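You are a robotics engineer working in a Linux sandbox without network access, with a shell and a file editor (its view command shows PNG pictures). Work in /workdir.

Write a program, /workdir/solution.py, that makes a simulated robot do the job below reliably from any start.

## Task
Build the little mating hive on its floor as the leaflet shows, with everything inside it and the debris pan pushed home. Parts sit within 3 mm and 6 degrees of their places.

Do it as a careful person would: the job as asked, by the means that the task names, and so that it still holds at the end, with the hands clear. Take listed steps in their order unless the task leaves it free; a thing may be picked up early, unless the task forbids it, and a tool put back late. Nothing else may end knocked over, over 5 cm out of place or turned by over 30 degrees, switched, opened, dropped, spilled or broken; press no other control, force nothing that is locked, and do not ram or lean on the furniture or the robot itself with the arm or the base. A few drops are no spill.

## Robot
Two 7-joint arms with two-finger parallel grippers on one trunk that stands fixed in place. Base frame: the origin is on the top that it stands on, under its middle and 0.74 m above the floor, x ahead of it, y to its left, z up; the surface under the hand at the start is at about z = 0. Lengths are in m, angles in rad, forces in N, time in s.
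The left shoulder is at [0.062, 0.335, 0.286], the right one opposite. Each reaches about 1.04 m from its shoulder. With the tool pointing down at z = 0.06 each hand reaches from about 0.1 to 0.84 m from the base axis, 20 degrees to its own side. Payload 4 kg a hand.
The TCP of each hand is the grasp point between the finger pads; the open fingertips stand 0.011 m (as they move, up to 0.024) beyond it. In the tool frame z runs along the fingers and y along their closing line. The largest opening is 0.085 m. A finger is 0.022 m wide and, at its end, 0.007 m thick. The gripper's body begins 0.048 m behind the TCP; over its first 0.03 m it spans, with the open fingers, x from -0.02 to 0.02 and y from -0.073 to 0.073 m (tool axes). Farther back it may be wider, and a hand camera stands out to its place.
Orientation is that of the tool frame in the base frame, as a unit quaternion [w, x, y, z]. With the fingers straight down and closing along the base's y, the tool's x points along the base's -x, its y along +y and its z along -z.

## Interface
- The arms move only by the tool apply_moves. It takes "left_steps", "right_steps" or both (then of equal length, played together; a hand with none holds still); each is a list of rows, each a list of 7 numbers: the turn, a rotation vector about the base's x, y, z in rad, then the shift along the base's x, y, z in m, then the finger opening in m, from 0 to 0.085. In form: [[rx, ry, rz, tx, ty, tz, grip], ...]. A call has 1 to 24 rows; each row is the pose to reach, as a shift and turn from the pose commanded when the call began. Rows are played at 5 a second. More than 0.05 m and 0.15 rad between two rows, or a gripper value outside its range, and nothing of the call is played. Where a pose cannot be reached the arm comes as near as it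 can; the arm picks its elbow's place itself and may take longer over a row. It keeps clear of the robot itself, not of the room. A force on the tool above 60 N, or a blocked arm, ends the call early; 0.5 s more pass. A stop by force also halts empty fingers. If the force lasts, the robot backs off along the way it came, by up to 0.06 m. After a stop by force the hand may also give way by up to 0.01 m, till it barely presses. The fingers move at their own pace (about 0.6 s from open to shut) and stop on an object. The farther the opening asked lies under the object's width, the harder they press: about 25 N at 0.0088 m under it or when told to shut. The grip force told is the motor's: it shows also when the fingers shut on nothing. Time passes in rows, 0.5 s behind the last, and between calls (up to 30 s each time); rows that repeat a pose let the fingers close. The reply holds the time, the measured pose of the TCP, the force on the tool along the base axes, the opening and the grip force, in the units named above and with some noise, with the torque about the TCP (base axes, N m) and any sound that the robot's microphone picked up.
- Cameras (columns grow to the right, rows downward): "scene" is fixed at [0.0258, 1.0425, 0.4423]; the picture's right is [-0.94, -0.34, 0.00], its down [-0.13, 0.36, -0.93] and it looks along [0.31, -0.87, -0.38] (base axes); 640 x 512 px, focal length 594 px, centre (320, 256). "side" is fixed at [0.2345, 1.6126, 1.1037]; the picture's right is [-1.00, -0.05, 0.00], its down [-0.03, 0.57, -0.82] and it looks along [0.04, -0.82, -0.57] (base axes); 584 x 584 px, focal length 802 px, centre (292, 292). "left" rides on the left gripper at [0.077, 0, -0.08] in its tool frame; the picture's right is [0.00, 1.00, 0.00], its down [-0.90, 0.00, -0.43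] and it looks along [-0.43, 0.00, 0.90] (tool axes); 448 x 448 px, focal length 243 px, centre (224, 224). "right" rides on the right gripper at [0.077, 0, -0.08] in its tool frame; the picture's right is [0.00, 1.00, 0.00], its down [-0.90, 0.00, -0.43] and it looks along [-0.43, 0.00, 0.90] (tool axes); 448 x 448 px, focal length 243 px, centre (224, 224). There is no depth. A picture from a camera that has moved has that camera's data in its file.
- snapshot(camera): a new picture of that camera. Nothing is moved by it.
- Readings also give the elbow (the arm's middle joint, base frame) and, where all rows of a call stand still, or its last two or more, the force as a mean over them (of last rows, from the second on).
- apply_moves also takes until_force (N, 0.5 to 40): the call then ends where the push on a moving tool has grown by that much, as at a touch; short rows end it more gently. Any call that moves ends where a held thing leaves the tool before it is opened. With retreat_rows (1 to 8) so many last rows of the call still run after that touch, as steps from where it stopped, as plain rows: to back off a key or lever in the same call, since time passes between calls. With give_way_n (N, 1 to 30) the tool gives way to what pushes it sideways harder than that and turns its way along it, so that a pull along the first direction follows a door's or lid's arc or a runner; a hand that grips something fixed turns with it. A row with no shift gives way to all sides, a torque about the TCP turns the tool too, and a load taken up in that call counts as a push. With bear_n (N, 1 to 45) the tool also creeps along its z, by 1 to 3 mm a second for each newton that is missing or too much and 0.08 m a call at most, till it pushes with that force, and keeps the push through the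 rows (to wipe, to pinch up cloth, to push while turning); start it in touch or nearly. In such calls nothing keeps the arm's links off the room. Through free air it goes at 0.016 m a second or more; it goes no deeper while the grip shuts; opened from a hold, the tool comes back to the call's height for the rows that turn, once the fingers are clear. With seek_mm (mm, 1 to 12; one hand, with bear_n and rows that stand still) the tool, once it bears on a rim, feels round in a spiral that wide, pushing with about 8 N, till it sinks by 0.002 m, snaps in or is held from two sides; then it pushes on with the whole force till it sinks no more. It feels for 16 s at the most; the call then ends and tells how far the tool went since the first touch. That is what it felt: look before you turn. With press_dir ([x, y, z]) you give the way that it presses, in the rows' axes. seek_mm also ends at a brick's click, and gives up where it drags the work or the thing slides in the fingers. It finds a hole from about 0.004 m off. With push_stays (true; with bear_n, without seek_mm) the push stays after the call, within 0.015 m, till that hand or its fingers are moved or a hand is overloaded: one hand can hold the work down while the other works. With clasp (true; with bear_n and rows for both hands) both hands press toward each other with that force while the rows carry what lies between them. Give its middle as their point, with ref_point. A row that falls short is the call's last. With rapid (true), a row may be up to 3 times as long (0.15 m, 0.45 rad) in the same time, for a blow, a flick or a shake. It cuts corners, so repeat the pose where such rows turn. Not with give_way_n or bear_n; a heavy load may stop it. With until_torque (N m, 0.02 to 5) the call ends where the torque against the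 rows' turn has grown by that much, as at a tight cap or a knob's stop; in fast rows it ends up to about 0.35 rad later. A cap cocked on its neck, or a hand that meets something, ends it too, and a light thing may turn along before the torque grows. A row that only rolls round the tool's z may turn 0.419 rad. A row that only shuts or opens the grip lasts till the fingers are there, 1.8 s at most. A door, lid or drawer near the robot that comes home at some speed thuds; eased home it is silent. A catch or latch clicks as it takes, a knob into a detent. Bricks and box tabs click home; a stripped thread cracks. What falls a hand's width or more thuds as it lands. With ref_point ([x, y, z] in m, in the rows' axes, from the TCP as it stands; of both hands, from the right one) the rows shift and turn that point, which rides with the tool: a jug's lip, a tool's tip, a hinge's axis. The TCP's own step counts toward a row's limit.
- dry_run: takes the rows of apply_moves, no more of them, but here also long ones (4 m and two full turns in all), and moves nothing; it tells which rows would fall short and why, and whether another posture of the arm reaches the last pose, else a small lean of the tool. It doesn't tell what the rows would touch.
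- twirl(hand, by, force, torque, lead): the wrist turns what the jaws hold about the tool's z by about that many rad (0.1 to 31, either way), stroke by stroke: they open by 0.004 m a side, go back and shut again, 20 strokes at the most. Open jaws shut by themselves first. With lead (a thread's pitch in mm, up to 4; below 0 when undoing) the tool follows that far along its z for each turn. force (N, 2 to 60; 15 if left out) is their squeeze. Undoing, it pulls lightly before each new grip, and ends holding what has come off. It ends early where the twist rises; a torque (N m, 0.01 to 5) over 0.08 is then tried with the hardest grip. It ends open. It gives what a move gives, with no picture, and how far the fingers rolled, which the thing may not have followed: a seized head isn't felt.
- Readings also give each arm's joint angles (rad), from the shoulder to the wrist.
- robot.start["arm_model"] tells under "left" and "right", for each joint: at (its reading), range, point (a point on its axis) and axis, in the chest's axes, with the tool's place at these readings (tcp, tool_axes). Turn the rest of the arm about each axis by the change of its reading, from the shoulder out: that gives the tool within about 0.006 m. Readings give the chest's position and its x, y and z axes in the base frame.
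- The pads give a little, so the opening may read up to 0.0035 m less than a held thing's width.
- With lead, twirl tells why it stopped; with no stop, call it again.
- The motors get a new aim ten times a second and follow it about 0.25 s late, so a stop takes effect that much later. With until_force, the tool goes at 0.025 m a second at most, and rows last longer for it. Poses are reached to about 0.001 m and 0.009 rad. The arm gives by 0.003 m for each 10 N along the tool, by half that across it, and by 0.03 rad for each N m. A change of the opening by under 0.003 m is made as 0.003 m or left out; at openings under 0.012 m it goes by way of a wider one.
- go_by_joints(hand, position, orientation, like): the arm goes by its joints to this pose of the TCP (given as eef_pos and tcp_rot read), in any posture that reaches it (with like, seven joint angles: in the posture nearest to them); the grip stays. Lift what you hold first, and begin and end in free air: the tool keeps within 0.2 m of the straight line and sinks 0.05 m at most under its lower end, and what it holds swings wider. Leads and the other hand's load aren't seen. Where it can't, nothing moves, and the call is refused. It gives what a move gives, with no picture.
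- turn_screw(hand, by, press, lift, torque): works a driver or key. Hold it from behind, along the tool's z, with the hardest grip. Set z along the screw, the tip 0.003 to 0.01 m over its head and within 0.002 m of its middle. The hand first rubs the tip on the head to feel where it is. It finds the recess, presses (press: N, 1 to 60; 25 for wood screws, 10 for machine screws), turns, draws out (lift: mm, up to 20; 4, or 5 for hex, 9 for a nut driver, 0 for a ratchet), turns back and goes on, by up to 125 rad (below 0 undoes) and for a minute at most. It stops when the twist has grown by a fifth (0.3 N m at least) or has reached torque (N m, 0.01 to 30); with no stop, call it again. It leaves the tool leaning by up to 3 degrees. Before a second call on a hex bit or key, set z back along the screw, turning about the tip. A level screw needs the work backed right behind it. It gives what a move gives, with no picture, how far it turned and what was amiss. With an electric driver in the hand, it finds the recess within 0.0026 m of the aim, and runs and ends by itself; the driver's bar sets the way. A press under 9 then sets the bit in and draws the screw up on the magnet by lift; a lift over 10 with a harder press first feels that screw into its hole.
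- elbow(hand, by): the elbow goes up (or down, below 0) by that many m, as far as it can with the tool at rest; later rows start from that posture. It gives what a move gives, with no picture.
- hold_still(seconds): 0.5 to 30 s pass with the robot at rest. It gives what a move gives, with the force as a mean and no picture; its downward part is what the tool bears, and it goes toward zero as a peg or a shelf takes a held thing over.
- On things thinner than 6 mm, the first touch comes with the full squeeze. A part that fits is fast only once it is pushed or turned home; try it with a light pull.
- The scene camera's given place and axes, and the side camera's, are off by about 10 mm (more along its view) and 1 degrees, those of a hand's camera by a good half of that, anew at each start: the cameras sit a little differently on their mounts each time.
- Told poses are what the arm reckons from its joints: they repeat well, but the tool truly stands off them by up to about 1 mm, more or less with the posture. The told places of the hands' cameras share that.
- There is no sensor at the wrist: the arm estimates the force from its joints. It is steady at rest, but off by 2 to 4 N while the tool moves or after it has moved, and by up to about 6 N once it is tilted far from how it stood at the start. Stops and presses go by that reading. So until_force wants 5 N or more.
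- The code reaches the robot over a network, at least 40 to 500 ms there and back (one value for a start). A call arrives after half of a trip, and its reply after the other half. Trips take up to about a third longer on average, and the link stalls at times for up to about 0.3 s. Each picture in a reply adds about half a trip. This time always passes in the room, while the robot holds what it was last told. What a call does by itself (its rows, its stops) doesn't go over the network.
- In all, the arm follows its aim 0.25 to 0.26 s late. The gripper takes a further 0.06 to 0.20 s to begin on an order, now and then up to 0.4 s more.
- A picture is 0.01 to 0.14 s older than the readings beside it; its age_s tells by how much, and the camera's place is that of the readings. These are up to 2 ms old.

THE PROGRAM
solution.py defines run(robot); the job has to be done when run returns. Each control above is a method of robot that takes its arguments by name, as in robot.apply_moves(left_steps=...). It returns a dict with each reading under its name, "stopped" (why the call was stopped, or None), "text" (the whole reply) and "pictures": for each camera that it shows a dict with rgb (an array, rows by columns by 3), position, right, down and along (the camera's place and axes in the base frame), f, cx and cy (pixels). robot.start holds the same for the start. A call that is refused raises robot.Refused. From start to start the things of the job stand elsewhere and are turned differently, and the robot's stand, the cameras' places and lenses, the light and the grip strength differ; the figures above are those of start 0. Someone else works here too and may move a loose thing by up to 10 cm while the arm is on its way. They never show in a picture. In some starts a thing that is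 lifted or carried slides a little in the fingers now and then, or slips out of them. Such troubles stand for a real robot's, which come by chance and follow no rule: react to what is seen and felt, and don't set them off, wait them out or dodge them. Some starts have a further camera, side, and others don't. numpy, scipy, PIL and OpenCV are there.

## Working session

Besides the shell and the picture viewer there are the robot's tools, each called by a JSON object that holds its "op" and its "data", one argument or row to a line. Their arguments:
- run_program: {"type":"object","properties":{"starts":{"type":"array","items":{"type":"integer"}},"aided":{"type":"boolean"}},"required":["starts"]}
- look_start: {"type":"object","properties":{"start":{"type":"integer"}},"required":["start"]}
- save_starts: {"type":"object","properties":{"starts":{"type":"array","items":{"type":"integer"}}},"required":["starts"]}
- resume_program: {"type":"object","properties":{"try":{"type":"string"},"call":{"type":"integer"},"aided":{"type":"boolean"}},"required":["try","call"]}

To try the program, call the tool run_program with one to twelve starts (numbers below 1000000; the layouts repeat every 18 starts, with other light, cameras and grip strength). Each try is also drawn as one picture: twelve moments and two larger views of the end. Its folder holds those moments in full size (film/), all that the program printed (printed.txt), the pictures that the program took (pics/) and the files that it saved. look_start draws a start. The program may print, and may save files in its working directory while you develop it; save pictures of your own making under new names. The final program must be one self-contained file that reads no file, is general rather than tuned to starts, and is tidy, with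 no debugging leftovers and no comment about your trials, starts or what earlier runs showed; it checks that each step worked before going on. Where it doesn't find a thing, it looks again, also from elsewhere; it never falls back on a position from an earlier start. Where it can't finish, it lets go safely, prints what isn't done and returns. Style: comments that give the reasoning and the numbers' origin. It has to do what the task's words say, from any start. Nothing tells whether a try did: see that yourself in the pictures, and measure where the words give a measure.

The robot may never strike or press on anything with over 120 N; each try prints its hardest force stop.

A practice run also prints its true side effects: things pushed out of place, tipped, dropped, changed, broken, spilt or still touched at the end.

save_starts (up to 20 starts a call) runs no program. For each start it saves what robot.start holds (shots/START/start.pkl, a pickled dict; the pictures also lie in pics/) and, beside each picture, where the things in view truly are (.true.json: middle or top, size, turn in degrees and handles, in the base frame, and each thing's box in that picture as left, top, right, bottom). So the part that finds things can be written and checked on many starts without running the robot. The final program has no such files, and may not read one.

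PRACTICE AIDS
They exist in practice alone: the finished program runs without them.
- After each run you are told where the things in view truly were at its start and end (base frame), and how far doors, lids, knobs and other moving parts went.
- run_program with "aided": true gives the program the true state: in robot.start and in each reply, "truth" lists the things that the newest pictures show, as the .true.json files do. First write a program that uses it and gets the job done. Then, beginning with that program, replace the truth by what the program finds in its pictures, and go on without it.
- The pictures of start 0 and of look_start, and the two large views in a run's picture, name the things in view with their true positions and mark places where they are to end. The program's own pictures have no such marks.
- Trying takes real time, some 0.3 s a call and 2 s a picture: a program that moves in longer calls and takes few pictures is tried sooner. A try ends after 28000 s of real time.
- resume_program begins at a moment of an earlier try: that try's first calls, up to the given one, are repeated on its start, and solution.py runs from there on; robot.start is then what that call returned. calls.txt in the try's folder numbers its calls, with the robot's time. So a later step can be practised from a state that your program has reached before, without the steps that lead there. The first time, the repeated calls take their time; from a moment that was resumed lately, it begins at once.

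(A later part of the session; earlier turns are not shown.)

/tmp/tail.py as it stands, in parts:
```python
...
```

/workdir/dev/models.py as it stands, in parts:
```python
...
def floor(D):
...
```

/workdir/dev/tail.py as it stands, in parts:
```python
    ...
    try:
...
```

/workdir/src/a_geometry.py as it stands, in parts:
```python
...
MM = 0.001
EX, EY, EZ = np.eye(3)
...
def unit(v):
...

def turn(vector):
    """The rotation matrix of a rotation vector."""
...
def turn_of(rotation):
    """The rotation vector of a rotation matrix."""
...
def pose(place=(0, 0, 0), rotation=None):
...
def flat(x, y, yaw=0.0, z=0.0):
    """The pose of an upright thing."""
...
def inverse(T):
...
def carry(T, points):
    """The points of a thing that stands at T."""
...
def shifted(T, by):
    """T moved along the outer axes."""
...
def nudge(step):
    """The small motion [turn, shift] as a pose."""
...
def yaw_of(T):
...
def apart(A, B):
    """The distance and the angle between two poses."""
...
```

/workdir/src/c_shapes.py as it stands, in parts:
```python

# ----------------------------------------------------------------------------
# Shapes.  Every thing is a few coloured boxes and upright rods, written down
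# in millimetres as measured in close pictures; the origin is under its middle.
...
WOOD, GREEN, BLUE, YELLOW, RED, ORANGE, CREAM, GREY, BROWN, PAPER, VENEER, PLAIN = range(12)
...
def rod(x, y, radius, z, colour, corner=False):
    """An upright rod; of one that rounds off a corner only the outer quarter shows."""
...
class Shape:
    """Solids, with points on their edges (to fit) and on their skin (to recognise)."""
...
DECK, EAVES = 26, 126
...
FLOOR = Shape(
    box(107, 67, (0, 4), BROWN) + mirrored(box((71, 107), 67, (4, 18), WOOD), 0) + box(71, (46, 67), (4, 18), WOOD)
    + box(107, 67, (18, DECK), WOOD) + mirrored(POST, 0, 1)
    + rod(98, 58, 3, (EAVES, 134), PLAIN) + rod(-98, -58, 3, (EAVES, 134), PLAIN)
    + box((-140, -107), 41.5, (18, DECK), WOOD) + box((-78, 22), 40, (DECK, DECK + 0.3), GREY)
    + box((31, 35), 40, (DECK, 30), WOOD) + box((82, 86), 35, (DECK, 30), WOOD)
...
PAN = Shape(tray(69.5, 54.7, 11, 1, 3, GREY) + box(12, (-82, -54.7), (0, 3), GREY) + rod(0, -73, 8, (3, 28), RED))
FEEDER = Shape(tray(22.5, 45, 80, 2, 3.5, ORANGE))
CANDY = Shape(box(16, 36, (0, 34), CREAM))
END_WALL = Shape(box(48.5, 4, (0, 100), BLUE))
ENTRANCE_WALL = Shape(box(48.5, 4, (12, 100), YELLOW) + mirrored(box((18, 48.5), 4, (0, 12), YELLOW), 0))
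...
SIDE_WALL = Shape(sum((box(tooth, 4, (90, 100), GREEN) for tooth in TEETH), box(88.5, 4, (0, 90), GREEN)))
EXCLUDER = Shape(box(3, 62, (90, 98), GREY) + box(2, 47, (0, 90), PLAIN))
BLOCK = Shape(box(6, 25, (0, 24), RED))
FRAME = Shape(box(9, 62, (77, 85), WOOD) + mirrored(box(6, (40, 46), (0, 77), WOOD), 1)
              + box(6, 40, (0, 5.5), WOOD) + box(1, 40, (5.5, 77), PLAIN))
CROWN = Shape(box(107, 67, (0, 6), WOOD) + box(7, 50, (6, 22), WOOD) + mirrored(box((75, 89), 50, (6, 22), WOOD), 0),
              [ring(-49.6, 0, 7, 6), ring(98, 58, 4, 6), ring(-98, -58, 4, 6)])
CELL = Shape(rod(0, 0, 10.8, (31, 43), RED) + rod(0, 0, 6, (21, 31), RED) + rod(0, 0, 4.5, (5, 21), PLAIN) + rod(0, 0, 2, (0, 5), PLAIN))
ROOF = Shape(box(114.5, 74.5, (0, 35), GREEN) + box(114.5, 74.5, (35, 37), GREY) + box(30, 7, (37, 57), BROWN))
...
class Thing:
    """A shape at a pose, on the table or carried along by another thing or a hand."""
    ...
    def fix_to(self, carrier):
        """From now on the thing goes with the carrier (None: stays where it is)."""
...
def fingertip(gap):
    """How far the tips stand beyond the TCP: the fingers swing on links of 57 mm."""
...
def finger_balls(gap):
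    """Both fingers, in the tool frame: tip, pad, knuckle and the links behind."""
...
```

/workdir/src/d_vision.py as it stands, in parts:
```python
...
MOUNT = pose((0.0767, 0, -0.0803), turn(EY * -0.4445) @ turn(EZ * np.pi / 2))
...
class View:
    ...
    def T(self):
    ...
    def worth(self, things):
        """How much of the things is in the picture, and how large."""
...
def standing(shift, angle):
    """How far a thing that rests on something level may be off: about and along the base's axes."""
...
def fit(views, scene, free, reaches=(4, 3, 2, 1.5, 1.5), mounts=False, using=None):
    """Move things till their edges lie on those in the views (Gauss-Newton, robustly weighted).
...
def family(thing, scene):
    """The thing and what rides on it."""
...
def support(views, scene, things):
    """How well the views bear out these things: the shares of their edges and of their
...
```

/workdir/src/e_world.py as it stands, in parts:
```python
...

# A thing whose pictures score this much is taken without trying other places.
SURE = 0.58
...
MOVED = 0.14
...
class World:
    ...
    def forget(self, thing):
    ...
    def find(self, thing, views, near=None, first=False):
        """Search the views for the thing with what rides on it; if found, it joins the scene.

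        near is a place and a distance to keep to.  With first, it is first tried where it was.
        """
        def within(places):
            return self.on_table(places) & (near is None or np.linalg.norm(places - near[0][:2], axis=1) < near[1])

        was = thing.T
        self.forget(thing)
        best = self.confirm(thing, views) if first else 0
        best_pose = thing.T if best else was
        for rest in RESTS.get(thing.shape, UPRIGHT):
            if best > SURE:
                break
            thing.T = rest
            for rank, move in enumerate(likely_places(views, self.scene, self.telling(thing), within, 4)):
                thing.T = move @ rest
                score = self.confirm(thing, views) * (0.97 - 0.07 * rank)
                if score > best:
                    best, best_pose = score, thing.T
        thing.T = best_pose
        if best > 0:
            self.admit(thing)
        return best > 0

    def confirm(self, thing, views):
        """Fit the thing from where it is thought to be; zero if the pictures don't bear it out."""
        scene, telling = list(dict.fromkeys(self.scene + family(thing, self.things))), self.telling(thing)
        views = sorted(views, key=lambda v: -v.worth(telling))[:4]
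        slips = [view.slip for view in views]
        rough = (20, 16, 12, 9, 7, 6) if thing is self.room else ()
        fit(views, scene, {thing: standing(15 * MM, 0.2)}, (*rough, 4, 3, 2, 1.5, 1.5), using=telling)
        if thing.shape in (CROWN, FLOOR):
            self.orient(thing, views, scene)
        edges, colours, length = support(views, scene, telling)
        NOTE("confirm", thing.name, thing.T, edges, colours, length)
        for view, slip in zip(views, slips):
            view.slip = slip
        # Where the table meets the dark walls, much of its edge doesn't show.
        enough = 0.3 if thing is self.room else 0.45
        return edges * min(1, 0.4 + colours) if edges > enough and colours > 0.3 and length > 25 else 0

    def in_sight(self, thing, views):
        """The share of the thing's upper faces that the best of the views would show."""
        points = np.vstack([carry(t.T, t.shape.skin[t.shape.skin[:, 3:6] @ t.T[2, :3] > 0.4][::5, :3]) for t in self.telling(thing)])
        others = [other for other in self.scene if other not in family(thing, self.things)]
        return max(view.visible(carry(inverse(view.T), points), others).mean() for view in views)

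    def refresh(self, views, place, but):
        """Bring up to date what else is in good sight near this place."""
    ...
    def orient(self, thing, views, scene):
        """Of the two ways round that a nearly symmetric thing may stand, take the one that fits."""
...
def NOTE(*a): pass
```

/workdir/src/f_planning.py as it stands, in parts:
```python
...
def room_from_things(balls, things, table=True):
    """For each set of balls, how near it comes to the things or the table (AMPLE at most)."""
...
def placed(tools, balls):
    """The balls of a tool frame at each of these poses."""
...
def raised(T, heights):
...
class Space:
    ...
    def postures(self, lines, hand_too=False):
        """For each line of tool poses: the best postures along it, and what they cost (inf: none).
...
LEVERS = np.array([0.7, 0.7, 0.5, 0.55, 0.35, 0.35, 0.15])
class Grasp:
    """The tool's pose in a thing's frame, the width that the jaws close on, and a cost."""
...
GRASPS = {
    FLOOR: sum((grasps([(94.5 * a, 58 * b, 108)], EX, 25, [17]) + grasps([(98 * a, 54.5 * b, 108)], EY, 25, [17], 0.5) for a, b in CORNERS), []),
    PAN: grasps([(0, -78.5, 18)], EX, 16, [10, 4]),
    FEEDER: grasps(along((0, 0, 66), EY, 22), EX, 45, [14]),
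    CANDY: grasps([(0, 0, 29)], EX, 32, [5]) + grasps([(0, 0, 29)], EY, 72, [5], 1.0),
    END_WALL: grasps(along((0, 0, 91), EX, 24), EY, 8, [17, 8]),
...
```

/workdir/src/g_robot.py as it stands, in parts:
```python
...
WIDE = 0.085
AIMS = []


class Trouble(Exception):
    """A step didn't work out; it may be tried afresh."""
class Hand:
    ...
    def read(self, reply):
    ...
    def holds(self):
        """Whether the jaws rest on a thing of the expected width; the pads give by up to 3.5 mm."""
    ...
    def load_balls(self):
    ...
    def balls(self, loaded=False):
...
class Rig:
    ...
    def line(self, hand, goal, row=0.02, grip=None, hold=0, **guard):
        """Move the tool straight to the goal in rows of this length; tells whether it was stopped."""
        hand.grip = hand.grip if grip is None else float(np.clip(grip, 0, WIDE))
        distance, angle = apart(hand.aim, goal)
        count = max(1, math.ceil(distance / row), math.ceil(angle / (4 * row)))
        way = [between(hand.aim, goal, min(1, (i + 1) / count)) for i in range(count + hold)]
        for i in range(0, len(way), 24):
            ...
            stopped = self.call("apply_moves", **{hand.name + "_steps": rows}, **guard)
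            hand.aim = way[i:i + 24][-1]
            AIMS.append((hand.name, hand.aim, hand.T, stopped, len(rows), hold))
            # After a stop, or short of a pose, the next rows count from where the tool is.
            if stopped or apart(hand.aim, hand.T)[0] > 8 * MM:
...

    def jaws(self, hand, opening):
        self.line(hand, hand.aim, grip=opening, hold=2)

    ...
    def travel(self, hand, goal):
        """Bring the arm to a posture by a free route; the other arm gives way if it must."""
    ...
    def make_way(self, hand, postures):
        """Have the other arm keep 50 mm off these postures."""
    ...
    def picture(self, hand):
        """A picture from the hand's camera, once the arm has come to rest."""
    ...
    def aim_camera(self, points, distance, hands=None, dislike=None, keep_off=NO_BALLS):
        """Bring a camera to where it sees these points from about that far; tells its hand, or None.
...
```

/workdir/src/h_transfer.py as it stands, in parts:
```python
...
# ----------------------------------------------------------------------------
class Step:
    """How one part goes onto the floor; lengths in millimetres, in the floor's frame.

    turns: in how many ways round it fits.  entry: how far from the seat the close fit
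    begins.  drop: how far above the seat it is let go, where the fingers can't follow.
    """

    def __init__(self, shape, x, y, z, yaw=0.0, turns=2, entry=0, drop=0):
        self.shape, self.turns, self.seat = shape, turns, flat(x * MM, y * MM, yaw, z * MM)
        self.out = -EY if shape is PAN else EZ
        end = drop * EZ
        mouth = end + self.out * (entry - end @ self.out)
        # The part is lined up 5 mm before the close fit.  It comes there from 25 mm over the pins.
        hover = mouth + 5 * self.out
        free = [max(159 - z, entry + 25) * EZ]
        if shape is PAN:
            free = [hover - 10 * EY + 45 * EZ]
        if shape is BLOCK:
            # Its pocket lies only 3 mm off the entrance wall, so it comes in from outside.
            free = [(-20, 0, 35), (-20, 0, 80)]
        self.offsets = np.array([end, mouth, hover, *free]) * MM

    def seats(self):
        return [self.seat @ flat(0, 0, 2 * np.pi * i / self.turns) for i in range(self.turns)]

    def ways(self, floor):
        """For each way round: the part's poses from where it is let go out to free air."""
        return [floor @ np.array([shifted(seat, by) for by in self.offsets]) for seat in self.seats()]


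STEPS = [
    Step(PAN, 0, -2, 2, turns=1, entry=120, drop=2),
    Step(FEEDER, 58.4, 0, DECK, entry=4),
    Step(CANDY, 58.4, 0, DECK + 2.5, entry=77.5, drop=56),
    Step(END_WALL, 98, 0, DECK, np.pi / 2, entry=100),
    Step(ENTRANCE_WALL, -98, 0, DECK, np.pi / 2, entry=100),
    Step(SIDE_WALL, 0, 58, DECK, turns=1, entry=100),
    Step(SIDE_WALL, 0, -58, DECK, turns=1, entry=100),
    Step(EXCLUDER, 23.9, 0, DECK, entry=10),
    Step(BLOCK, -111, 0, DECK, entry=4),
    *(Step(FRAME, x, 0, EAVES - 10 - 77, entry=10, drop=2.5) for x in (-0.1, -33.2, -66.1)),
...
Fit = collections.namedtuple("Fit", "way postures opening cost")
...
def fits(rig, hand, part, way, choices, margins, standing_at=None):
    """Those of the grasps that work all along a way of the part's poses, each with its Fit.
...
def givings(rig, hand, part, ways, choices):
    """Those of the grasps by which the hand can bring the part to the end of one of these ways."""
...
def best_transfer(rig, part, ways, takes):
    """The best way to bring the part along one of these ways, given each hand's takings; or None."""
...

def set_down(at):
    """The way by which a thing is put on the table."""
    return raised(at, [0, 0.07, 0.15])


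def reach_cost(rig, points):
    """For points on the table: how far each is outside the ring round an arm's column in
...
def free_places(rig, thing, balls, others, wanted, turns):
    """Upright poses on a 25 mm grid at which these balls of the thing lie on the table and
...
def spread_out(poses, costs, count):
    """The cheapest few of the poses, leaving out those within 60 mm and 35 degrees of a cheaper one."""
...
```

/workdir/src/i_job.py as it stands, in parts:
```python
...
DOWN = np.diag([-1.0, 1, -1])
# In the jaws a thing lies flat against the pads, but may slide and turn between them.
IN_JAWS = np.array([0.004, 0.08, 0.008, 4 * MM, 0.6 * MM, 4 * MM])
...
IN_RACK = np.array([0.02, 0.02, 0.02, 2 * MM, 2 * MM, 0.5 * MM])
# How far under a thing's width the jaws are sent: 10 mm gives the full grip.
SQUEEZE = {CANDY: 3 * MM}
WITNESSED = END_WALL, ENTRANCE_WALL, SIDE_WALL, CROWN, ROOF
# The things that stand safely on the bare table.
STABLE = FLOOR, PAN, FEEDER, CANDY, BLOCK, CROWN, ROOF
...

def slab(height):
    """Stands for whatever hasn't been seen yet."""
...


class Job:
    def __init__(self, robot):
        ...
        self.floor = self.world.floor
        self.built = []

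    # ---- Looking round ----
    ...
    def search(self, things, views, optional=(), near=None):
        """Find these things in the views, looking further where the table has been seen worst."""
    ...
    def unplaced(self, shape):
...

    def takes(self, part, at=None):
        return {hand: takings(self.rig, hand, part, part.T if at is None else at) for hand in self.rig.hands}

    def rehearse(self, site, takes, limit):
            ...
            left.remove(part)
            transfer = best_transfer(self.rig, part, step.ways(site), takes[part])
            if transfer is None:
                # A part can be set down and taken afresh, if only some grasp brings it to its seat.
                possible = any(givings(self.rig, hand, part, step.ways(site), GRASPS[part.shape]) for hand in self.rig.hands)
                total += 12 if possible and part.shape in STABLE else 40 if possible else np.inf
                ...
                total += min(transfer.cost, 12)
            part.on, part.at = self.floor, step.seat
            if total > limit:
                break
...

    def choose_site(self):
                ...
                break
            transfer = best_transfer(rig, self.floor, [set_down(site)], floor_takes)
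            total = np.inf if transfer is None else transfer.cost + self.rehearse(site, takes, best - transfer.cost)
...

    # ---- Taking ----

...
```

```bash
cd /workdir && python3 - <<'E'
p='src/h_transfer.py'; s=open(p).read()
a=s.index('class Step:'); b=s.index('# ----------------------------------------------------------------------------\n# Choosing how')
s=s[:a]+'''class Step:
    """How one part goes into a seat, given in the frame of a thing of the shape `on` (None: the table).

    turns: in how many ways round it fits.  entry: how many mm from the seat the close fit
    begins.  drop: how many mm above the seat it is let go, where the fingers can't follow.
    """

    def __init__(self, shape, seat, on=FLOOR, turns=2, entry=0, drop=0):
        self.shape, self.seat, self.on, self.turns, self.drop = shape, seat, on, turns, drop
        self.out = -EY if (shape, on) == (PAN, FLOOR) else EZ
        end = drop * EZ
        mouth = end + self.out * (entry - end @ self.out)
        # The part is lined up 4 mm before the close fit.  It comes there from 25 mm over the pins.
        hover = mouth + 4 * self.out
        free = [max(159 - seat[2, 3] / MM, entry + 25) * EZ if on in (FLOOR, None) else (entry + 45) * EZ]
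        if (shape, on) == (PAN, FLOOR):
            free = [hover - 10 * EY + 45 * EZ]
        if (shape, on) == (BLOCK, FLOOR):
            # Its pocket lies only 3 mm off the entrance wall, so it comes in from outside.
            free = [(-20, 0, 35), (-20, 0, 80)]
        self.offsets = np.array([end, mouth, hover, *free]) * MM

    def ways(self, frame):
        """For each way round: the part's poses from where it is let go out to free air."""
        seats = [self.seat @ flat(0, 0, 2 * np.pi * i / self.turns) for i in range(self.turns)]
        return [frame @ np.array([shifted(seat, by) for by in self.offsets]) for seat in seats]


def seat(x, y, z, yaw=0.0):
    return flat(x * MM, y * MM, yaw, z * MM)


def back_to(at, host=None):
    """The step that puts a thing on the table, or between the 22 mm pegs of its rack."""
    return lambda shape: Step(shape, at, host and host.shape, turns=1, entry=22 if host else 0)


# The leaflet's order.  The seats are the middles of the slot, grooves, pockets and notches;
# the pan is carried 1 mm over the slot's bottom.
STEPS = [
    Step(PAN, seat(0, -9.5, 4), turns=1, entry=112, drop=1.3),
    Step(FEEDER, seat(58.4, 0, DECK), entry=4),
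    Step(CANDY, seat(0, 0, 2), FEEDER, entry=78, drop=56),
    Step(END_WALL, seat(98, 0, DECK, np.pi / 2), entry=100),
    Step(ENTRANCE_WALL, seat(-98, 0, DECK, np.pi / 2), entry=100),
    Step(SIDE_WALL, seat(0, 58, DECK), turns=1, entry=100),
    Step(SIDE_WALL, seat(0, -58, DECK), turns=1, entry=100),
    Step(EXCLUDER, seat(23.9, 0, DECK), entry=10),
    Step(BLOCK, seat(-111, 0, DECK), entry=4),
    *(Step(FRAME, seat(x, 0, EAVES - 10 - 77), entry=10, drop=2.5) for x in (-0.1, -33.2, -66.1)),
    Step(CROWN, seat(0, 0, EAVES), turns=1, entry=8),
    Step(CELL, seat(-49.6, 0, 6 - 31), CROWN, turns=6, entry=31),
    Step(ROOF, seat(0, 0, 117), entry=31),
]

'''+s[b:]
s=s.replace('''def back_to(at, host=None):
    """The step that puts a thing on the table, or between the 22 mm pegs of its rack."""
    return lambda shape: Step(shape, at, host and host.shape, turns=1, entry=22 if host else 0)
''','''def set_down(part, at, host=None):
    """The step that puts the part on the table, or between the 22 mm pegs of its rack."""
    return Step(part.shape, at, host and host.shape, turns=1, entry=22 if host else 0)
''')
s=s.replace('''def set_down(at):
    """The way by which a thing is put on the table."""
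    return raised(at, [0, 0.07, 0.15])


''','')
open(p,'w').write(s)
E
grep -n "entry=\|EXCLUDER = \|^FRAME = " src/c_shapes.py
```

```text
173:EXCLUDER = Shape(box(3, 62, (90, 98), GREY) + box(2, 47, (0, 90), PLAIN))
175:FRAME = Shape(box(9, 62, (77, 85), WOOD) + mirrored(box(6, (40, 46), (0, 77), WOOD), 1)
```

```bash
cd /workdir && sed -i 's/else (entry + 45) \* EZ\]/else (entry + 55) * EZ]/' src/h_transfer.py && python3 - <<'E'
p='src/e_world.py'; s=open(p).read()
a=s.index('    def confirm(self'); b=s.index('    def in_sight')
s=s[:a]+'''    def confirm(self, thing, views, turning=True):
        """Fit the thing from where it is thought to be; zero if the pictures don't bear it out."""
        scene, telling = list(dict.fromkeys(self.scene + family(thing, self.things))), self.telling(thing)
        views = sorted(views, key=lambda v: -v.worth(telling))[:4]
        rough = (20, 16, 12, 9, 7, 6) if thing is self.room else ()
        edges, colours, length = try_fit(views, scene, {thing: standing(15 * MM, 0.2)}, (*rough, 4, 3, 2, 1.5, 1.5), telling)
        if turning and thing.shape in (CROWN, FLOOR):
            self.orient(thing, views, scene)
            edges, colours, length = support(views, scene, telling)
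        NOTE("confirm", thing.name, thing.T, edges, colours, length)
        # Where the table meets the dark walls, much of its edge doesn't show.
        enough = 0.3 if thing is self.room else 0.45
        return edges * min(1, 0.4 + colours) if edges > enough and colours > 0.3 and length > 25 else 0

    def follow(self, part, views):
        """Fit a held part; tells how well the pictures bear it out.

        If it isn't where it was, it is tried slid down by up to 36 mm and swung round the pads.
        """
        def fitted(at, reaches):
            part.at = at
            edges, colours, _ = try_fit(views, self.scene, {part: IN_JAWS}, reaches, [part])
            return edges * min(1, 0.4 + colours), part.at

        was, hand = part.at, part.on
        best, at = fitted(was, (5, 4, 3, 2, 1.5, 1.5))
        NOTE("follow", part.name, best)
        if best < SURE:
            down, pads = -hand.T[2, :3] * [1, 0, 1], pose(EZ * (fingertip(hand.gap) - 8 * MM))
            starts = [pads @ pose(rotation=turn(EY * angle)) @ inverse(pads) @ shifted(was, down * slide)
                      for slide in np.arange(0, 37, 4) * MM for angle in np.arange(-6, 7) * 0.12]
            score, other = max((fitted(start, (12, 9, 7, 5, 3, 2, 1.5)) for start in starts), key=lambda found: found[0])
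            NOTE("   wide", score, apart(other, was))
            if score > best + 0.12:
                best, at = score, other
        part.at = at
        return best

'''+s[b:]
s=s.replace("best = self.confirm(thing, views) if first else 0","best = self.confirm(thing, views, False) if first else 0")
s=s.replace('''# A thing whose pictures''','''# How far a thing may be off, as turns and shifts.  In the jaws it lies flat against the pads,
# but may slide and turn between them; in a seat it keeps within the play of grooves or pegs,
# unless it has been left sitting askew or high.
IN_JAWS = np.array([0.004, 0.08, 0.008, 4 * MM, 0.6 * MM, 4 * MM])
SEATED = np.array([0.005, 0.005, 0.005, 0.5 * MM, 0.5 * MM, 0.5 * MM])
IN_RACK = np.array([0.02, 0.02, 0.02, 2 * MM, 2 * MM, 0.5 * MM])
ASKEW = np.array([0.02, 0.02, 0.03, 2 * MM, 2 * MM, 3 * MM])

# A thing whose pictures''')
open(p,'w').write(s)

p='src/d_vision.py'; s=open(p).read()
s=s.replace('''

# ----------------------------------------------------------------------------
# Searching.''','''

def try_fit(views, scene, free, reaches, using):
    """The support after a fit that may be a wrong one, and so mustn't leave its mark on the views."""
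    slips = [view.slip for view in views]
    fit(views, scene, free, reaches, using=using)
    found = support(views, scene, using)
    for view, slip in zip(views, slips):
        view.slip = slip
    return found


# ----------------------------------------------------------------------------
# Searching.''')
open(p,'w').write(s)

p='src/f_planning.py'; s=open(p).read()
s+='''

def push(pitch, sign):
    """Nearly shut fingers, 3 mm over the pan's tab and 4 mm behind its knob."""
    gap, y, z = 5 * MM, sign * EX, turn(EX * pitch) @ -EZ
    tips = [(0, back * MM, (6 + 11 * abs(math.sin(pitch))) * MM) for back in range(-130, -80)]
    tools = np.array([pose(tip - z * fingertip(gap), np.array([np.cross(y, z), y, z]).T) for tip in tips])
    knob = Thing("knob", Shape(rod(0, -73, 8, (3, 28), RED)), np.eye(4))
    return Grasp(tools[room_from_things(placed(tools, finger_balls(gap)), [knob], False) > 4 * MM][-1], gap)


PUSHES = [push(pitch, sign) for pitch in np.radians(np.arange(-48, 49, 12)) for sign in (1, -1)]
'''
open(p,'w').write(s)

p='src/g_robot.py'; s=open(p).read()
s=s.replace('''    def jaws(self''','''    def home_in(self, hand, goal, points, along):
        """Bring the tool to the goal so that these points of it lie right, seen along a direction.

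        The arm reaches a pose only to 1 mm and half a degree, but tells where it is to
        0.1 mm: so it is aimed off by what it missed till that is under 0.3 mm.
        """
        aim = goal
        for _ in range(7):
            self.line(hand, aim, hold=2)
            misses = carry(hand.T, points) - carry(goal, points)
            misses -= np.outer(misses @ along, along)
            NOTE("   home_in", np.linalg.norm(misses, axis=1).max() * 1000)
            if np.linalg.norm(misses, axis=1).max() < 0.3 * MM:
                break
            twist = along * (turn_of(hand.T[:3, :3] @ goal[:3, :3].T) @ along)
            middle = pose(carry(aim, points.mean(0)))
            aim = middle @ nudge(-0.6 * np.r_[twist, misses.mean(0)]) @ inverse(middle) @ aim

    def jaws(self''')
s=s.replace("            AIMS.append((hand.name, hand.aim, hand.T, stopped, len(rows), hold))\n","").replace("AIMS = []\n","")
open(p,'w').write(s)

p='src/i_job.py'; s=open(p).read()
a=s.index('# In the jaws a thing lies flat'); b=s.index('# How far under')
s=s[:a]+s[b:]
s=s.replace("WITNESSED = END_WALL, ENTRANCE_WALL, SIDE_WALL, CROWN, ROOF\n","")
s=s.replace('''        self.built = []
''','''        self.built, self.origin, self.witness = [], None, None
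        self.dice = np.random.default_rng(0)
''')
s=s.replace('''            transfer = best_transfer(self.rig, part, step.ways(site), takes[part])
''','''            ways = self.ways(step)
            transfer = best_transfer(self.rig, part, ways, takes[part])
''').replace("givings(self.rig, hand, part, step.ways(site), GRASPS[part.shape])","givings(self.rig, hand, part, ways, GRASPS[part.shape])")
s=s.replace("            part.on, part.at = self.floor, step.seat\n","            part.on, part.at = self.host(step), step.seat\n")
s=s.replace("best_transfer(rig, self.floor, [set_down(site)], floor_takes)","best_transfer(rig, self.floor, self.ways(set_down(self.floor, site)), floor_takes)")
s=s.replace('''    def takes(self, part''','''    def host(self, step):
        """The thing that has the step's seat."""
        return next((thing for thing in self.world.things if thing.shape is step.on), GROUND)

    def ways(self, step):
        return step.ways(self.host(step).T)

    def takes(self, part''')
s=s.replace('''def slab(height)''','''GROUND = Thing("ground", None, np.eye(4))


def slab(height)''')
a=s.index('    # ---- Taking ----')
s=s[:a]+'''    # ---- Measuring ----

    def locate(self, hand, part):
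        """Bring the part's pose, and its neighbours', up to date from the hand's camera."""
        world = self.world
        views = [self.rig.picture(hand)]
        base = part.on or part
        if not world.find(base, views, (base.middle(), MOVED), True):
            raise Trouble(f"the {base.name} isn't where it was")
        if part.on:
            fit(views, world.scene, {base: standing(MM, 0.01), part: ASKEW if base is self.floor else IN_RACK})
            if part.shape is SIDE_WALL:
                world.orient(part, views, world.scene)
            NOTE("racked", part.name, part.T, support(views, world.scene, [part]))
        world.refresh(views, part.middle(), [base])

    def measure(self, hand, part, host=GROUND):
        """Fit the part, held or just let go, and the host with all on it to new pictures.

        Tells how well they bear the part out.
        """
        world, base = self.world, host.on or host
        views = [self.rig.picture(h) for h in (hand, self.witness) if h]
        if hand.load and not (hand.holds() and world.follow(part, views) > 0.3):
            raise Trouble(f"the {part.name} has slipped")
        free, was, base_was = {}, part.at, base.T
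        if base is not GROUND:
            group = [thing for thing in family(base, world.scene) if thing is not part]
            edges, _, length = try_fit(views, world.scene, {base: standing(5 * MM, 0.05)}, (6, 5, 4, 3, 2, 1.5), group)
            NOTE("   base", base.T, (base.T - base_was)[:3, 3] * 1000, edges, length)
            if length > 150 and edges < 0.35:
                base.T = base_was
                world.forget(base)
                raise Trouble(f"the {base.name} isn't where it was")
            free = {**dict.fromkeys(group, SEATED), base: standing(2 * MM, 0.02)}
        spread = fit(views, world.scene, {**free, part: IN_JAWS if hand.load else ASKEW}, (5, 4, 3, 2, 1.5, 1.5))
        edges, colours, length = support(views, world.scene, [part])
        NOTE("measure", part.name, inverse(host.T) @ part.T, "moved", (part.at - was)[:3, 3] * 1000, "sd", np.sqrt(np.diag(spread[part])) * 1000, edges, colours, length)
        return edges * min(1, 0.4 + colours)

    def call_witness(self, hand, step, plan):
        """Bring the other hand's camera to where it sees the part meet its seat.

        The holder's own camera looks along the pads, so the witness looks across them.
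        """
        rig, part = self.rig, hand.load
        points = carry(plan.way[2], step.leading_points(plan.way[2], self.host(step)))
        wanted = unit([side * hand.T[:3, 1] + 0.7 * self.host(step).T[:3, :3] @ step.out for side in (1, -1)])
        keep_off = hand.arm.balls(plan.postures, WIDE, hand.load_balls()).reshape(-1, 4) + [0, 0, 0, 0.015]
        self.witness = rig.aim_camera(points, 0.13 + part.shape.radius, [rig.other(hand)], lambda d: 3 * (1 - (d @ wanted.T).max(1)), keep_off)
        NOTE("witness", self.witness and (inverse(self.floor.T) @ self.witness.T @ MOUNT)[:3, 3] * 1000)

    # ---- Taking ----

    def take(self, part, transfer):
        """Pick the part up.  It is looked at twice on the way down, in case it has been moved."""
        rig, hand, grasp, plan = self.rig, transfer.hand, transfer.grasp, transfer.take
        NOTE("TAKE", part.name, hand.name, "lean", np.degrees(np.arccos(-grasp.tool[2, 2])), grasp.tool[:3, 3] * 1000, "open", plan.opening * 1000, "cost", transfer.cost)
        planned, self.witness = part.T, None
        on_part = inverse(planned) @ plan.way[0] @ grasp.tool
        top = (plan.way[-1] - plan.way[0])[2, 3]
        rig.make_way(hand, plan.postures)
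        rig.travel(hand, plan.postures[-1])
        rig.jaws(hand, plan.opening)
        try:
            for height in (top, 0.04, 0):
                if rig.line(hand, shifted(part.T @ on_part, EZ * height), until_force=7):
                    raise Trouble(f"the hand met something on its way to the {part.name}")
                if height:
                    self.locate(hand, part)
                    distance, angle = apart(part.T, planned)
                    if distance > 8 * MM or angle > 0.12:
                        raise Trouble(f"the {part.name} has moved")
            rig.jaws(hand, grasp.width - SQUEEZE.get(part.shape, 10 * MM))
            NOTE("gap", hand.gap * 1000, "of", grasp.width * 1000)
            hand.width = grasp.width
            if not hand.holds():
                rig.jaws(hand, plan.opening)
                raise Trouble(f"the jaws missed the {part.name}")
        except Trouble:
            rig.line(hand, shifted(hand.aim, EZ * max(0, (plan.way[-1] @ grasp.tool - hand.aim)[2, 3])))
            raise
        self.origin = None if part.on is self.floor else set_down(part, part.at, part.on)
        # The jaws have centred and squared the part; along the pads it is where it was seen.
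        offset = inverse(hand.T) @ part.T @ grasp.tool
        part.on, hand.load = hand, part
        part.at = gripped = nudge(np.r_[turn_of(offset), offset[:3, 3]] * [0, 1, 0, 1, 0, 1]) @ inverse(grasp.tool)
        start = hand.aim
        for height, row in (0.035, 0.007), (top, 0.02):
            if rig.line(hand, shifted(start, EZ * height), row) or not hand.holds():
                raise Trouble(f"the {part.name} didn't come up")
        self.measure(hand, part)
        # A part that has slid toward the fingertips is put back and gripped afresh.
        slide = np.linalg.norm(carry(part.at @ inverse(gripped), np.zeros(3)))
        NOTE("lifted", slide * 1000, np.degrees(apart(part.at, gripped)[1]))
        if slide > 6 * MM and self.origin:
            self.insert(hand, self.origin)
            raise Trouble(f"the {part.name} slid in the jaws")

    def held_fit(self, hand, step):
        """The best way to bring what the hand holds, as it lies there, to the step's seat."""
        grasp = Grasp(inverse(hand.load.at), hand.width)
        return givings(self.rig, hand, hand.load, self.ways(step), [grasp]).get(grasp)

    def let_go(self, hand, opening, carrier):
        """Open the jaws and go straight up; the part stays on the carrier (None: the table)."""
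        part, hand.load = hand.load, None
        part.fix_to(carrier)
        self.rig.jaws(hand, opening)
        start = hand.aim
        self.rig.line(hand, shifted(start, EZ * 0.03), 0.008)
        self.rig.line(hand, shifted(start, EZ * 0.08))

    # ---- Fitting a part ----

    def insert(self, hand, step):
        """Bring the held part into the step's seat and let go of it."""
        rig, part, host = self.rig, hand.load, self.host(step)
        plan = self.held_fit(hand, step)
        if plan is None:
            raise Trouble(f"the {part.name} can't be brought there as it is held")
        end, mouth, hover, *free = inverse(host.T) @ plan.way
        planned = plan.way[0] @ inverse(part.at)
        # The pan would drag the floor along if it rubbed, so it is let go a third of the way in.
        full = 35 * MM if step.out[2] == 0 else (mouth - end)[:3, 3] @ step.out
        # A part that is to touch down is sent 1.5 mm too far.
        overshoot = 1.5 * MM * (step.drop == 0)

        def tool(at, depth=0.0):
            return host.T @ shifted(at, -depth * step.out) @ inverse(part.at)

        def depth():
            return (mouth - inverse(host.T) @ part.T)[:3, 3] @ step.out

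        self.witness = None
        rig.make_way(hand, plan.postures)
        rig.travel(hand, plan.postures[-1])
        if host is not GROUND:
            self.call_witness(hand, step, plan)
        self.measure(hand, part, host)
        if np.any(np.greater(apart(tool(end), planned), (10 * MM, 0.12))):
            raise Trouble(f"the way for the {part.name} has to be planned anew")
        try:
            for at in (*free[::-1], hover):
                if rig.line(hand, tool(at), until_force=8):
                    raise Trouble(f"the {part.name} met something on its way")
            self.measure(hand, part, host)
            for attempt in range(12):
                # The pictures may be off by a few tenths of a millimetre, which is all the
                # play that the grooves have: so further tries scatter ever more widely.
                scatter = self.dice.normal(0, 0.3 * MM * attempt ** 0.5, 3) * (1 - abs(step.out))
                points = carry(part.at, step.leading_points(host.T @ hover, host))
                rig.home_in(hand, tool(shifted(hover, scatter)), points, host.T[:3, :3] @ step.out)
                first = min(full + overshoot, 6 * MM)
                NOTE("lined up", attempt, inverse(host.T) @ part.T)
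                stopped = rig.line(hand, shifted(hand.aim, (tool(mouth, first) - tool(hover))[:3, 3]), MM, until_force=6)
                if stopped and depth() < min(full, first) - 2 * MM or step.out[2] == 0:
                    self.measure(hand, part, host)
                NOTE("entered", bool(stopped), depth() * 1000, inverse(host.T) @ part.T, hand.force)
                if depth() > min(full, first) - 2 * MM:
                    break
                rig.line(hand, tool(hover), 4 * MM)
            else:
                raise Trouble(f"the {part.name} won't go in")
            for attempt in range(3 * (full + overshoot > first)):
                if depth() < full - 8 * MM:
                    rig.line(hand, tool(mouth, full - 4 * MM), until_force=10)
                if depth() > full - 8 * MM:
                    rig.line(hand, tool(mouth, full + overshoot), MM, until_force=7)
                NOTE("seated", depth() * 1000, inverse(host.T) @ part.T, hand.force)
                if depth() > full - 2 * MM:
                    break
                self.measure(hand, part, host)
                rig.line(hand, tool(mouth, depth() - 3 * MM), 2 * MM)
            if depth() < full - 2 * MM:
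                raise Trouble(f"the {part.name} sticks")
        except Trouble:
            for at in [hover] * int(depth() > -4 * MM) + free:
                rig.line(hand, tool(at))
            raise
        self.let_go(hand, plan.opening, None if host is GROUND else host.on or host)
        # The part has sunk from where it was let go to its seat's level.
        part.T = shifted(part.T, EZ * (host.T @ step.seat - part.T)[2, 3])

    def push_home(self, step):
        """Push the pan by its knob to the back of the slot, where the floor gives way by a few mm."""
        rig, pan = self.rig, self.world.pan
        (x, y, _), angle = (pan.at - step.seat)[:3, 3], yaw_of(pan.at)
        if abs(x) > 5 * MM or abs(angle) > 0.1 or y < -112 * MM:
            pan.fix_to(None)
            raise Trouble("the debris pan isn't in its slot")
        places = [step.seat, shifted(step.seat, EY * (y - 3 * MM)), shifted(step.seat, EY * (y - 3 * MM) + 0.06 * EZ)]
        options = [(plan, grasp, hand) for hand in rig.hands
                   for grasp, plan in fits(rig, hand, pan, self.floor.T @ np.array(places), PUSHES, [(0, 0)]).items()]
        if not options:
            raise Trouble("no hand reaches the debris pan's knob")
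        plan, grasp, hand = min(options, key=lambda option: option[0].cost + np.linalg.norm((option[0].postures[-1] - option[2].q) * LEVERS))
        NOTE("PUSH", hand.name, grasp.tool[:3, 3] * 1000, plan.cost)
        self.witness = None if self.witness is hand else self.witness
        rig.make_way(hand, plan.postures)
        rig.travel(hand, plan.postures[-1])
        self.measure(hand, pan, self.floor)
        rig.jaws(hand, grasp.width)
        home, behind, above = self.floor.T @ np.array(places) @ grasp.tool
        inward = self.floor.T[:3, 1]
        try:
            if rig.line(hand, behind, until_force=7):
                raise Trouble("the hand met something on its way to the debris pan")
            rig.line(hand, shifted(home, 7 * MM * inward), 3 * MM, until_force=12)
            rig.line(hand, shifted(hand.aim, -10 * MM * inward))
            pan.at = step.seat
        finally:
            rig.line(hand, shifted(hand.aim, 0.08 * EZ))
            rig.jaws(hand, WIDE)
        return hand

    def check(self, hand, part, step):
        """See that the part, just let go, lies in its seat."""
        host = self.host(step)
        score = self.measure(hand, part, host)
        distance, angle = min((apart(inverse(host.T) @ part.T, step.seat @ flat(0, 0, 2 * np.pi * i / step.turns))
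                               for i in range(step.turns)), key=lambda found: found[1])
        NOTE("CHECK", part.name, distance * 1000, np.degrees(angle), score)

    # ---- The whole ----

    def holder(self):
        return next((hand for hand in self.rig.hands if hand.load), None)

    def detour(self, part, takes, step):
        """A free place on the table from which the part can go on to the step's seat, with the transfer there."""
        rig, best, least = self.rig, (None, None), np.inf
        others = [thing for thing in self.world.scene if thing is not part and thing.on is not part]
        poses, costs = free_places(rig, part, part.shape.balls[:30], others, 0.05, 8)
        for spot in spread_out(poses, costs, 12):
            first = best_transfer(rig, part, self.ways(set_down(part, spot)), takes)
            second = first and best_transfer(rig, part, self.ways(step), self.takes(part, spot))
            if second and first.cost + second.cost < least:
                best, least = (set_down(part, spot), first), first.cost + second.cost
        return best

    def fetch(self, step):
        """Take a part that can go into the step's seat; tells the hand."""
        parts = self.unplaced(step.shape)
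        takes = {part: self.takes(part) for part in parts}
        options = [(best_transfer(self.rig, part, self.ways(step), takes[part]), part) for part in parts]
        transfer, part = min(options, key=lambda option: option[0].cost if option[0] else np.inf)
        if part.shape in STABLE and (transfer is None or transfer.cost > 12):
            transfer = self.detour(part, takes[part], step)[1] or transfer
        if transfer is None:
            raise Trouble(f"no hand can bring the {part.name} to its place")
        self.take(part, transfer)
        return transfer.hand

    def put_aside(self, hand, step):
        """Set the held part where it can be taken afresh for the step."""
        part, aside = hand.load, None
        if part.shape in STABLE:
            grasp = Grasp(inverse(part.at), hand.width)
            aside = self.detour(part, {hand: {grasp: Fit(None, hand.q[None], 0, 0)}}, step)[0]
        if not (aside or self.origin):
            raise Trouble(f"there is nowhere to put the {part.name}")
        self.insert(hand, aside or self.origin)
        self.locate(hand, part)

    def persist(self, action, *arguments):
        """Try a step again after each trouble, up to eight times."""
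        for _ in range(4):
            try:
                self.recover()
                return action(*arguments)
            except Trouble as trouble:
                last = trouble
                NOTE("TROUBLE", trouble)
        raise last

    def recover(self):
        """Look for what has been lost from the jaws or from sight."""
        world, hand = self.world, self.holder()
        if hand and not hand.holds():
            part, hand.load = hand.load, None
            part.fix_to(None)
            world.forget(part)
        lost = [thing for thing in world.things if thing.on is None and thing not in world.scene and thing is not world.stand]
        if lost:
            self.search(lost, [], near=(lost[0].middle(), 0.25))

    def deliver(self, step):
        """Bring a part to the step's seat; tells the hand and the part."""
        hand = self.holder() or self.fetch(step)
        part = hand.load
        if self.held_fit(hand, step) is None:
            self.put_aside(hand, step)
            raise Trouble(f"the {part.name} has to be taken afresh")
        self.insert(hand, step)
        return hand, part

    def move_floor(self, site):
        self.locate(*self.deliver(set_down(self.floor, site)))

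    def place(self, step):
        pan = self.world.pan
        hand, part = (None, pan) if step.shape is PAN and pan.on is self.floor else self.deliver(step)
        if part is pan:
            hand = self.push_home(step)
        self.check(hand, part, step)
        self.built.append(part)
'''
open(p,'w').write(s)

p='src/h_transfer.py'; s=open(p).read()
s=s.replace('''    def ways(self, frame):''','''    def leading_points(self, at, host):
        """The corners of the part (in its own frame) that go in first, when it stands at this pose."""
        out = at[:3, :3].T @ host.T[:3, :3] @ self.out
        corners = self.shape.middle + self.shape.half * np.array(list(itertools.product((1, -1), repeat=3)))
        return corners[np.argsort(corners @ out)[:4]]

    def ways(self, frame):''')
open(p,'w').write(s)
E
sed -i '/AIMS/d' dev/tail.py; cat dev/kin.py; echo "{'upto':15}" > dev/cfg.txt; dev/mk.sh dev/tail.py
```

```text
"""whole job on a kinematic robot with perfect knowledge: tests planning only"""
exec(open('/workdir/dev/off.py').read())
import traceback
V=len(sys.argv)>2
def NOTE(*a):
    if a[0] in('TROUBLE',) or (V and a[0] in ('TAKE','put down at')): print('   ',*['%.1f'%x if isinstance(x,float) else x for x in a if not (isinstance(x,np.ndarray) and x.ndim==2)],flush=True)
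Job.locate=lambda s,h,p:None; Job.measure=lambda s,*a,**k:None; Job.check=lambda s,*a,**k:None
for L in eval(sys.argv[1]):
    W,_=true_world(L); r=KinRobot(pickle.load(open(f'/workdir/shots/{L}/start.pkl','rb'))); job=Job(r); job.world=job.rig.world=W; job.floor=W.floor; rig=job.rig
    for h in rig.hands:
        r.q[h.name]=h.arm.solve(pose((0.33,0.2*np.sign(h.arm.shoulder[1]),0.45),DOWN),0)[0][0]
    rig.call('hold_still',seconds=1)
    for h in rig.hands: h.aim=h.T
    Hand.holds=lambda s:True
    t0=time.time(); print('==',L,flush=True)
    try:
        site=job.choose_site()
        if site is not None: job.persist(job.move_floor,site)
        for st in STEPS: job.persist(job.place,st)
        print('   done calls',r.n,'sim %.0f cpu %.0f'%(r.t,time.time()-t0),flush=True)
    except Trouble as e: print('   GAVE UP',e,flush=True)
    except Exception: traceback.print_exc()
2166 solution.py
```

```bash
cd /workdir && sed -i 's/^Job.locate=lambda.*/Job.locate=lambda s,h,p:None; Job.measure=lambda s,*a,**k:1; Job.check=lambda s,*a,**k:None/' dev/kin.py && time python3 dev/kin.py '[17]' v
```

```text
== 17
    TAKE debris pan left lean 0.0 [  0.    -78.5    32.921] open 40.0 cost 0.1
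    TAKE feeder right lean 24.0 [ 0.      3.3544 73.5341] open 69.0 cost 1.9
    TAKE candy right lean 0.0 [ 0.      0.     47.9285] open 56.0 cost 1.8
    TAKE end wall right lean 0.0 [  0.       0.     107.9912] open 32.0 cost 1.0
    TAKE entrance wall right lean 0.0 [ 0.      0.     98.9912] open 32.0 cost 1.1
    TAKE side wall right lean 0.0 [ 0.      0.     94.9912] open 32.0 cost 0.6
    TAKE side wall right lean 12.0 [ 2.0773  0.     94.7729] open 32.0 cost 0.4
    TAKE excluder right lean 12.0 [  0.       3.3193 109.616 ] open 30.0 cost 0.7
    TAKE entrance block left lean 12.0 [10.4889  0.     31.0619] open 74.0 cost 2.3
    TAKE frame left lean 0.0 [  0.       0.     102.8595] open 42.0 cost 1.4
    TAKE frame left lean 0.0 [  0.       0.     102.8595] open 42.0 cost 1.2
    TAKE frame left lean 0.0 [  0.       0.     102.8595] open 42.0 cost 1.2
    TAKE crown board left lean 0.0 [ 0.      0.     33.9649] open 38.0 cost 0.2
    TAKE queen cell left lean 0.0 [ 0.      0.     58.7041] open 45.6 cost 0.5
    TAKE roof right lean 0.0 [ 0.      0.     64.9649] open 38.0 cost 0.2
   done calls 321 sim 677 cpu 40
real	0m41.054s
user	0m37.367s
sys	0m3.650s
```

{"op": "run_program", "data": {
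  "starts": [17,0,1],
  "aided": true
}}

```text
start 17: the program ran to its end; ended at 504 s after 132 calls; force stops 0; side effects: none; picture: runs/017_start17/film.png
truly, at the start (base frame, m): hive floor middle [0.253, 0.039, 0.067], turned 72.0 degrees; debris pan middle [0.491, 0.179, 0.014], turned 172.0 degrees; notched side wall middle [0.276, 0.292, 0.058], turned -89.0 degrees; notched side wall middle [0.32, 0.293, 0.058], turned -89.0 degrees; entrance wall middle [0.188, 0.291, 0.058], turned -89.0 degrees; end wall middle [0.232, 0.292, 0.058], turned -89.0 degrees; wax frame middle [0.296, -0.261, 0.051], turned -89.0 degrees; wax frame middle [0.295, -0.215, 0.051], turned -89.0 degrees; wax frame middle [0.294, -0.169, 0.051], turned -89.0 degrees; queen excluder middle [0.296, -0.307, 0.057], turned -89.0 degrees; feeder middle [0.113, -0.487, 0.04], turned -133.0 degrees; bee candy middle [0.217, -0.549, 0.017], turned -34.0 degrees; crown board middle [0.491, 0.392, 0.011], turned 91.0 degrees; queen cell middle [0.333, 0.519, 0.022], turned -154.0 degrees; entrance block middle [0.186, 0.52, 0.012], turned 24.0 degrees; hive roof middle [0.468, -0.509, 0.029], turned -106.0 degrees
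truly, at the end (base frame, m): hive floor middle [0.24, 0.049, 0.067], turned 78.0 degrees; debris pan middle [0.355, 0.033, 0.016], turned 66.0 degrees; notched side wall middle [0.276, 0.292, 0.058], turned -89.0 degrees; notched side wall middle [0.32, 0.293, 0.058], turned -89.0 degrees; entrance wall middle [0.188, 0.291, 0.058], turned -89.0 degrees; end wall middle [0.232, 0.292, 0.058], turned -89.0 degrees; wax frame middle [0.296, -0.261, 0.051], turned -89.0 degrees; wax frame middle [0.295, -0.215, 0.051], turned -89.0 degrees; wax frame middle [0.294, -0.169, 0.051], turned -89.0 degrees; queen excluder middle [0.296, -0.307, 0.057], turned -89.0 degrees; feeder middle [0.113, -0.487, 0.04], turned -133.0 degrees; bee candy middle [0.217, -0.549, 0.017], turned -34.0 degrees; crown board middle [0.491, 0.392, 0.011], turned 91.0 degrees; queen cell middle [0.333, 0.519, 0.022], turned -154.0 degrees; entrance block middle [0.186, 0.52, 0.012], turned 24.0 degrees; hive roof middle [0.468, -0.509, 0.029], turned -106.0 degrees
FAILED not found: floor

start 0: the program ran to its end; ended at 506 s after 190 calls; force stops 0; side effects: none; picture: runs/017_start0/film.png
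truly, at the start (base frame, m): hive floor middle [0.215, 0.003, 0.067], turned -96.0 degrees; debris pan middle [0.434, -0.05, 0.014], turned -172.0 degrees; notched side wall middle [0.294, 0.271, 0.058], turned -73.0 degrees; notched side wall middle [0.336, 0.284, 0.058], turned -73.0 degrees; entrance wall middle [0.209, 0.245, 0.058], turned -73.0 degrees; end wall middle [0.252, 0.258, 0.058], turned -73.0 degrees; wax frame middle [0.268, -0.276, 0.051], turned -95.0 degrees; wax frame middle [0.272, -0.23, 0.051], turned -95.0 degrees; wax frame middle [0.276, -0.184, 0.051], turned -95.0 degrees; queen excluder middle [0.264, -0.322, 0.057], turned -95.0 degrees; feeder middle [0.419, -0.348, 0.04], turned -87.0 degrees; bee candy middle [0.148, -0.403, 0.017], turned 115.0 degrees; crown board middle [0.516, 0.369, 0.011], turned -78.0 degrees; queen cell middle [0.207, 0.49, 0.022], turned -45.0 degrees; entrance block middle [0.387, 0.61, 0.012], turned -5.0 degrees; hive roof middle [0.454, -0.533, 0.029], turned -177.0 degrees
truly, at the end (base frame, m): hive floor middle [0.284, -0.01, 0.067], turned -134.0 degrees; debris pan middle [0.179, 0.07, 0.016], turned -134.0 degrees; notched side wall middle [0.294, 0.271, 0.058], turned -73.0 degrees; notched side wall middle [0.336, 0.284, 0.058], turned -73.0 degrees; entrance wall middle [0.209, 0.245, 0.058], turned -73.0 degrees; end wall middle [0.252, 0.258, 0.058], turned -73.0 degrees; wax frame middle [0.268, -0.276, 0.051], turned -95.0 degrees; wax frame middle [0.272, -0.23, 0.051], turned -95.0 degrees; wax frame middle [0.276, -0.184, 0.051], turned -95.0 degrees; queen excluder middle [0.264, -0.322, 0.057], turned -95.0 degrees; feeder middle [0.419, -0.348, 0.04], turned -87.0 degrees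; bee candy middle [0.148, -0.403, 0.017], turned 115.0 degrees; crown board middle [0.516, 0.369, 0.011], turned -78.0 degrees; queen cell middle [0.207, 0.49, 0.022], turned -45.0 degrees; entrance block middle [0.387, 0.61, 0.012], turned -5.0 degrees; hive roof middle [0.454, -0.533, 0.029], turned -177.0 degrees
FAILED the hand met something on its way to the debris pan

start 1: the program ran to its end; ended at 285 s after 122 calls; force stops 0; side effects: none; picture: runs/017_start1/film.png
truly, at the start (base frame, m): hive floor middle [0.243, 0.09, 0.067], turned 87.0 degrees; debris pan middle [0.448, 0.322, 0.014], turned -95.0 degrees; notched side wall middle [0.264, 0.388, 0.058], turned -94.0 degrees; notched side wall middle [0.308, 0.385, 0.058], turned -94.0 degrees; entrance wall middle [0.176, 0.394, 0.058], turned -94.0 degrees; end wall middle [0.22, 0.391, 0.058], turned -94.0 degrees; wax frame middle [0.231, -0.194, 0.051], turned -97.0 degrees; wax frame middle [0.237, -0.148, 0.051], turned -97.0 degrees; wax frame middle [0.243, -0.103, 0.051], turned -97.0 degrees; queen excluder middle [0.226, -0.24, 0.057], turned -97.0 degrees; feeder middle [0.404, -0.157, 0.04], turned -4.0 degrees; bee candy middle [0.026, -0.139, 0.017], turned 146.0 degrees; crown board middle [0.417, 0.634, 0.011], turned 85.0 degrees; queen cell middle [0.395, 0.429, 0.022], turned 115.0 degrees; entrance block middle [0.205, 0.581, 0.012], turned -60.0 degrees; hive roof middle [0.53, -0.422, 0.029], turned -108.0 degrees
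truly, at the end (base frame, m): hive floor middle [0.211, 0.091, 0.067], turned 87.0 degrees; debris pan middle [0.345, 0.104, 0.016], turned 85.0 degrees; notched side wall middle [0.264, 0.388, 0.058], turned -94.0 degrees; notched side wall middle [0.308, 0.385, 0.058], turned -94.0 degrees; entrance wall middle [0.176, 0.394, 0.058], turned -94.0 degrees; end wall middle [0.22, 0.391, 0.058], turned -94.0 degrees; wax frame middle [0.231, -0.194, 0.051], turned -97.0 degrees; wax frame middle [0.237, -0.148, 0.051], turned -97.0 degrees; wax frame middle [0.243, -0.103, 0.051], turned -97.0 degrees; queen excluder middle [0.226, -0.24, 0.057], turned -97.0 degrees; feeder middle [0.404, -0.157, 0.04], turned -4.0 degrees; bee candy middle [0.026, -0.139, 0.017], turned 146.0 degrees; crown board middle [0.417, 0.634, 0.011], turned 85.0 degrees; queen cell middle [0.395, 0.429, 0.022], turned 115.0 degrees; entrance block middle [0.205, 0.581, 0.012], turned -60.0 degrees; hive roof middle [0.53, -0.422, 0.029], turned -108.0 degrees
FAILED the hand met something on its way to the debris pan
```

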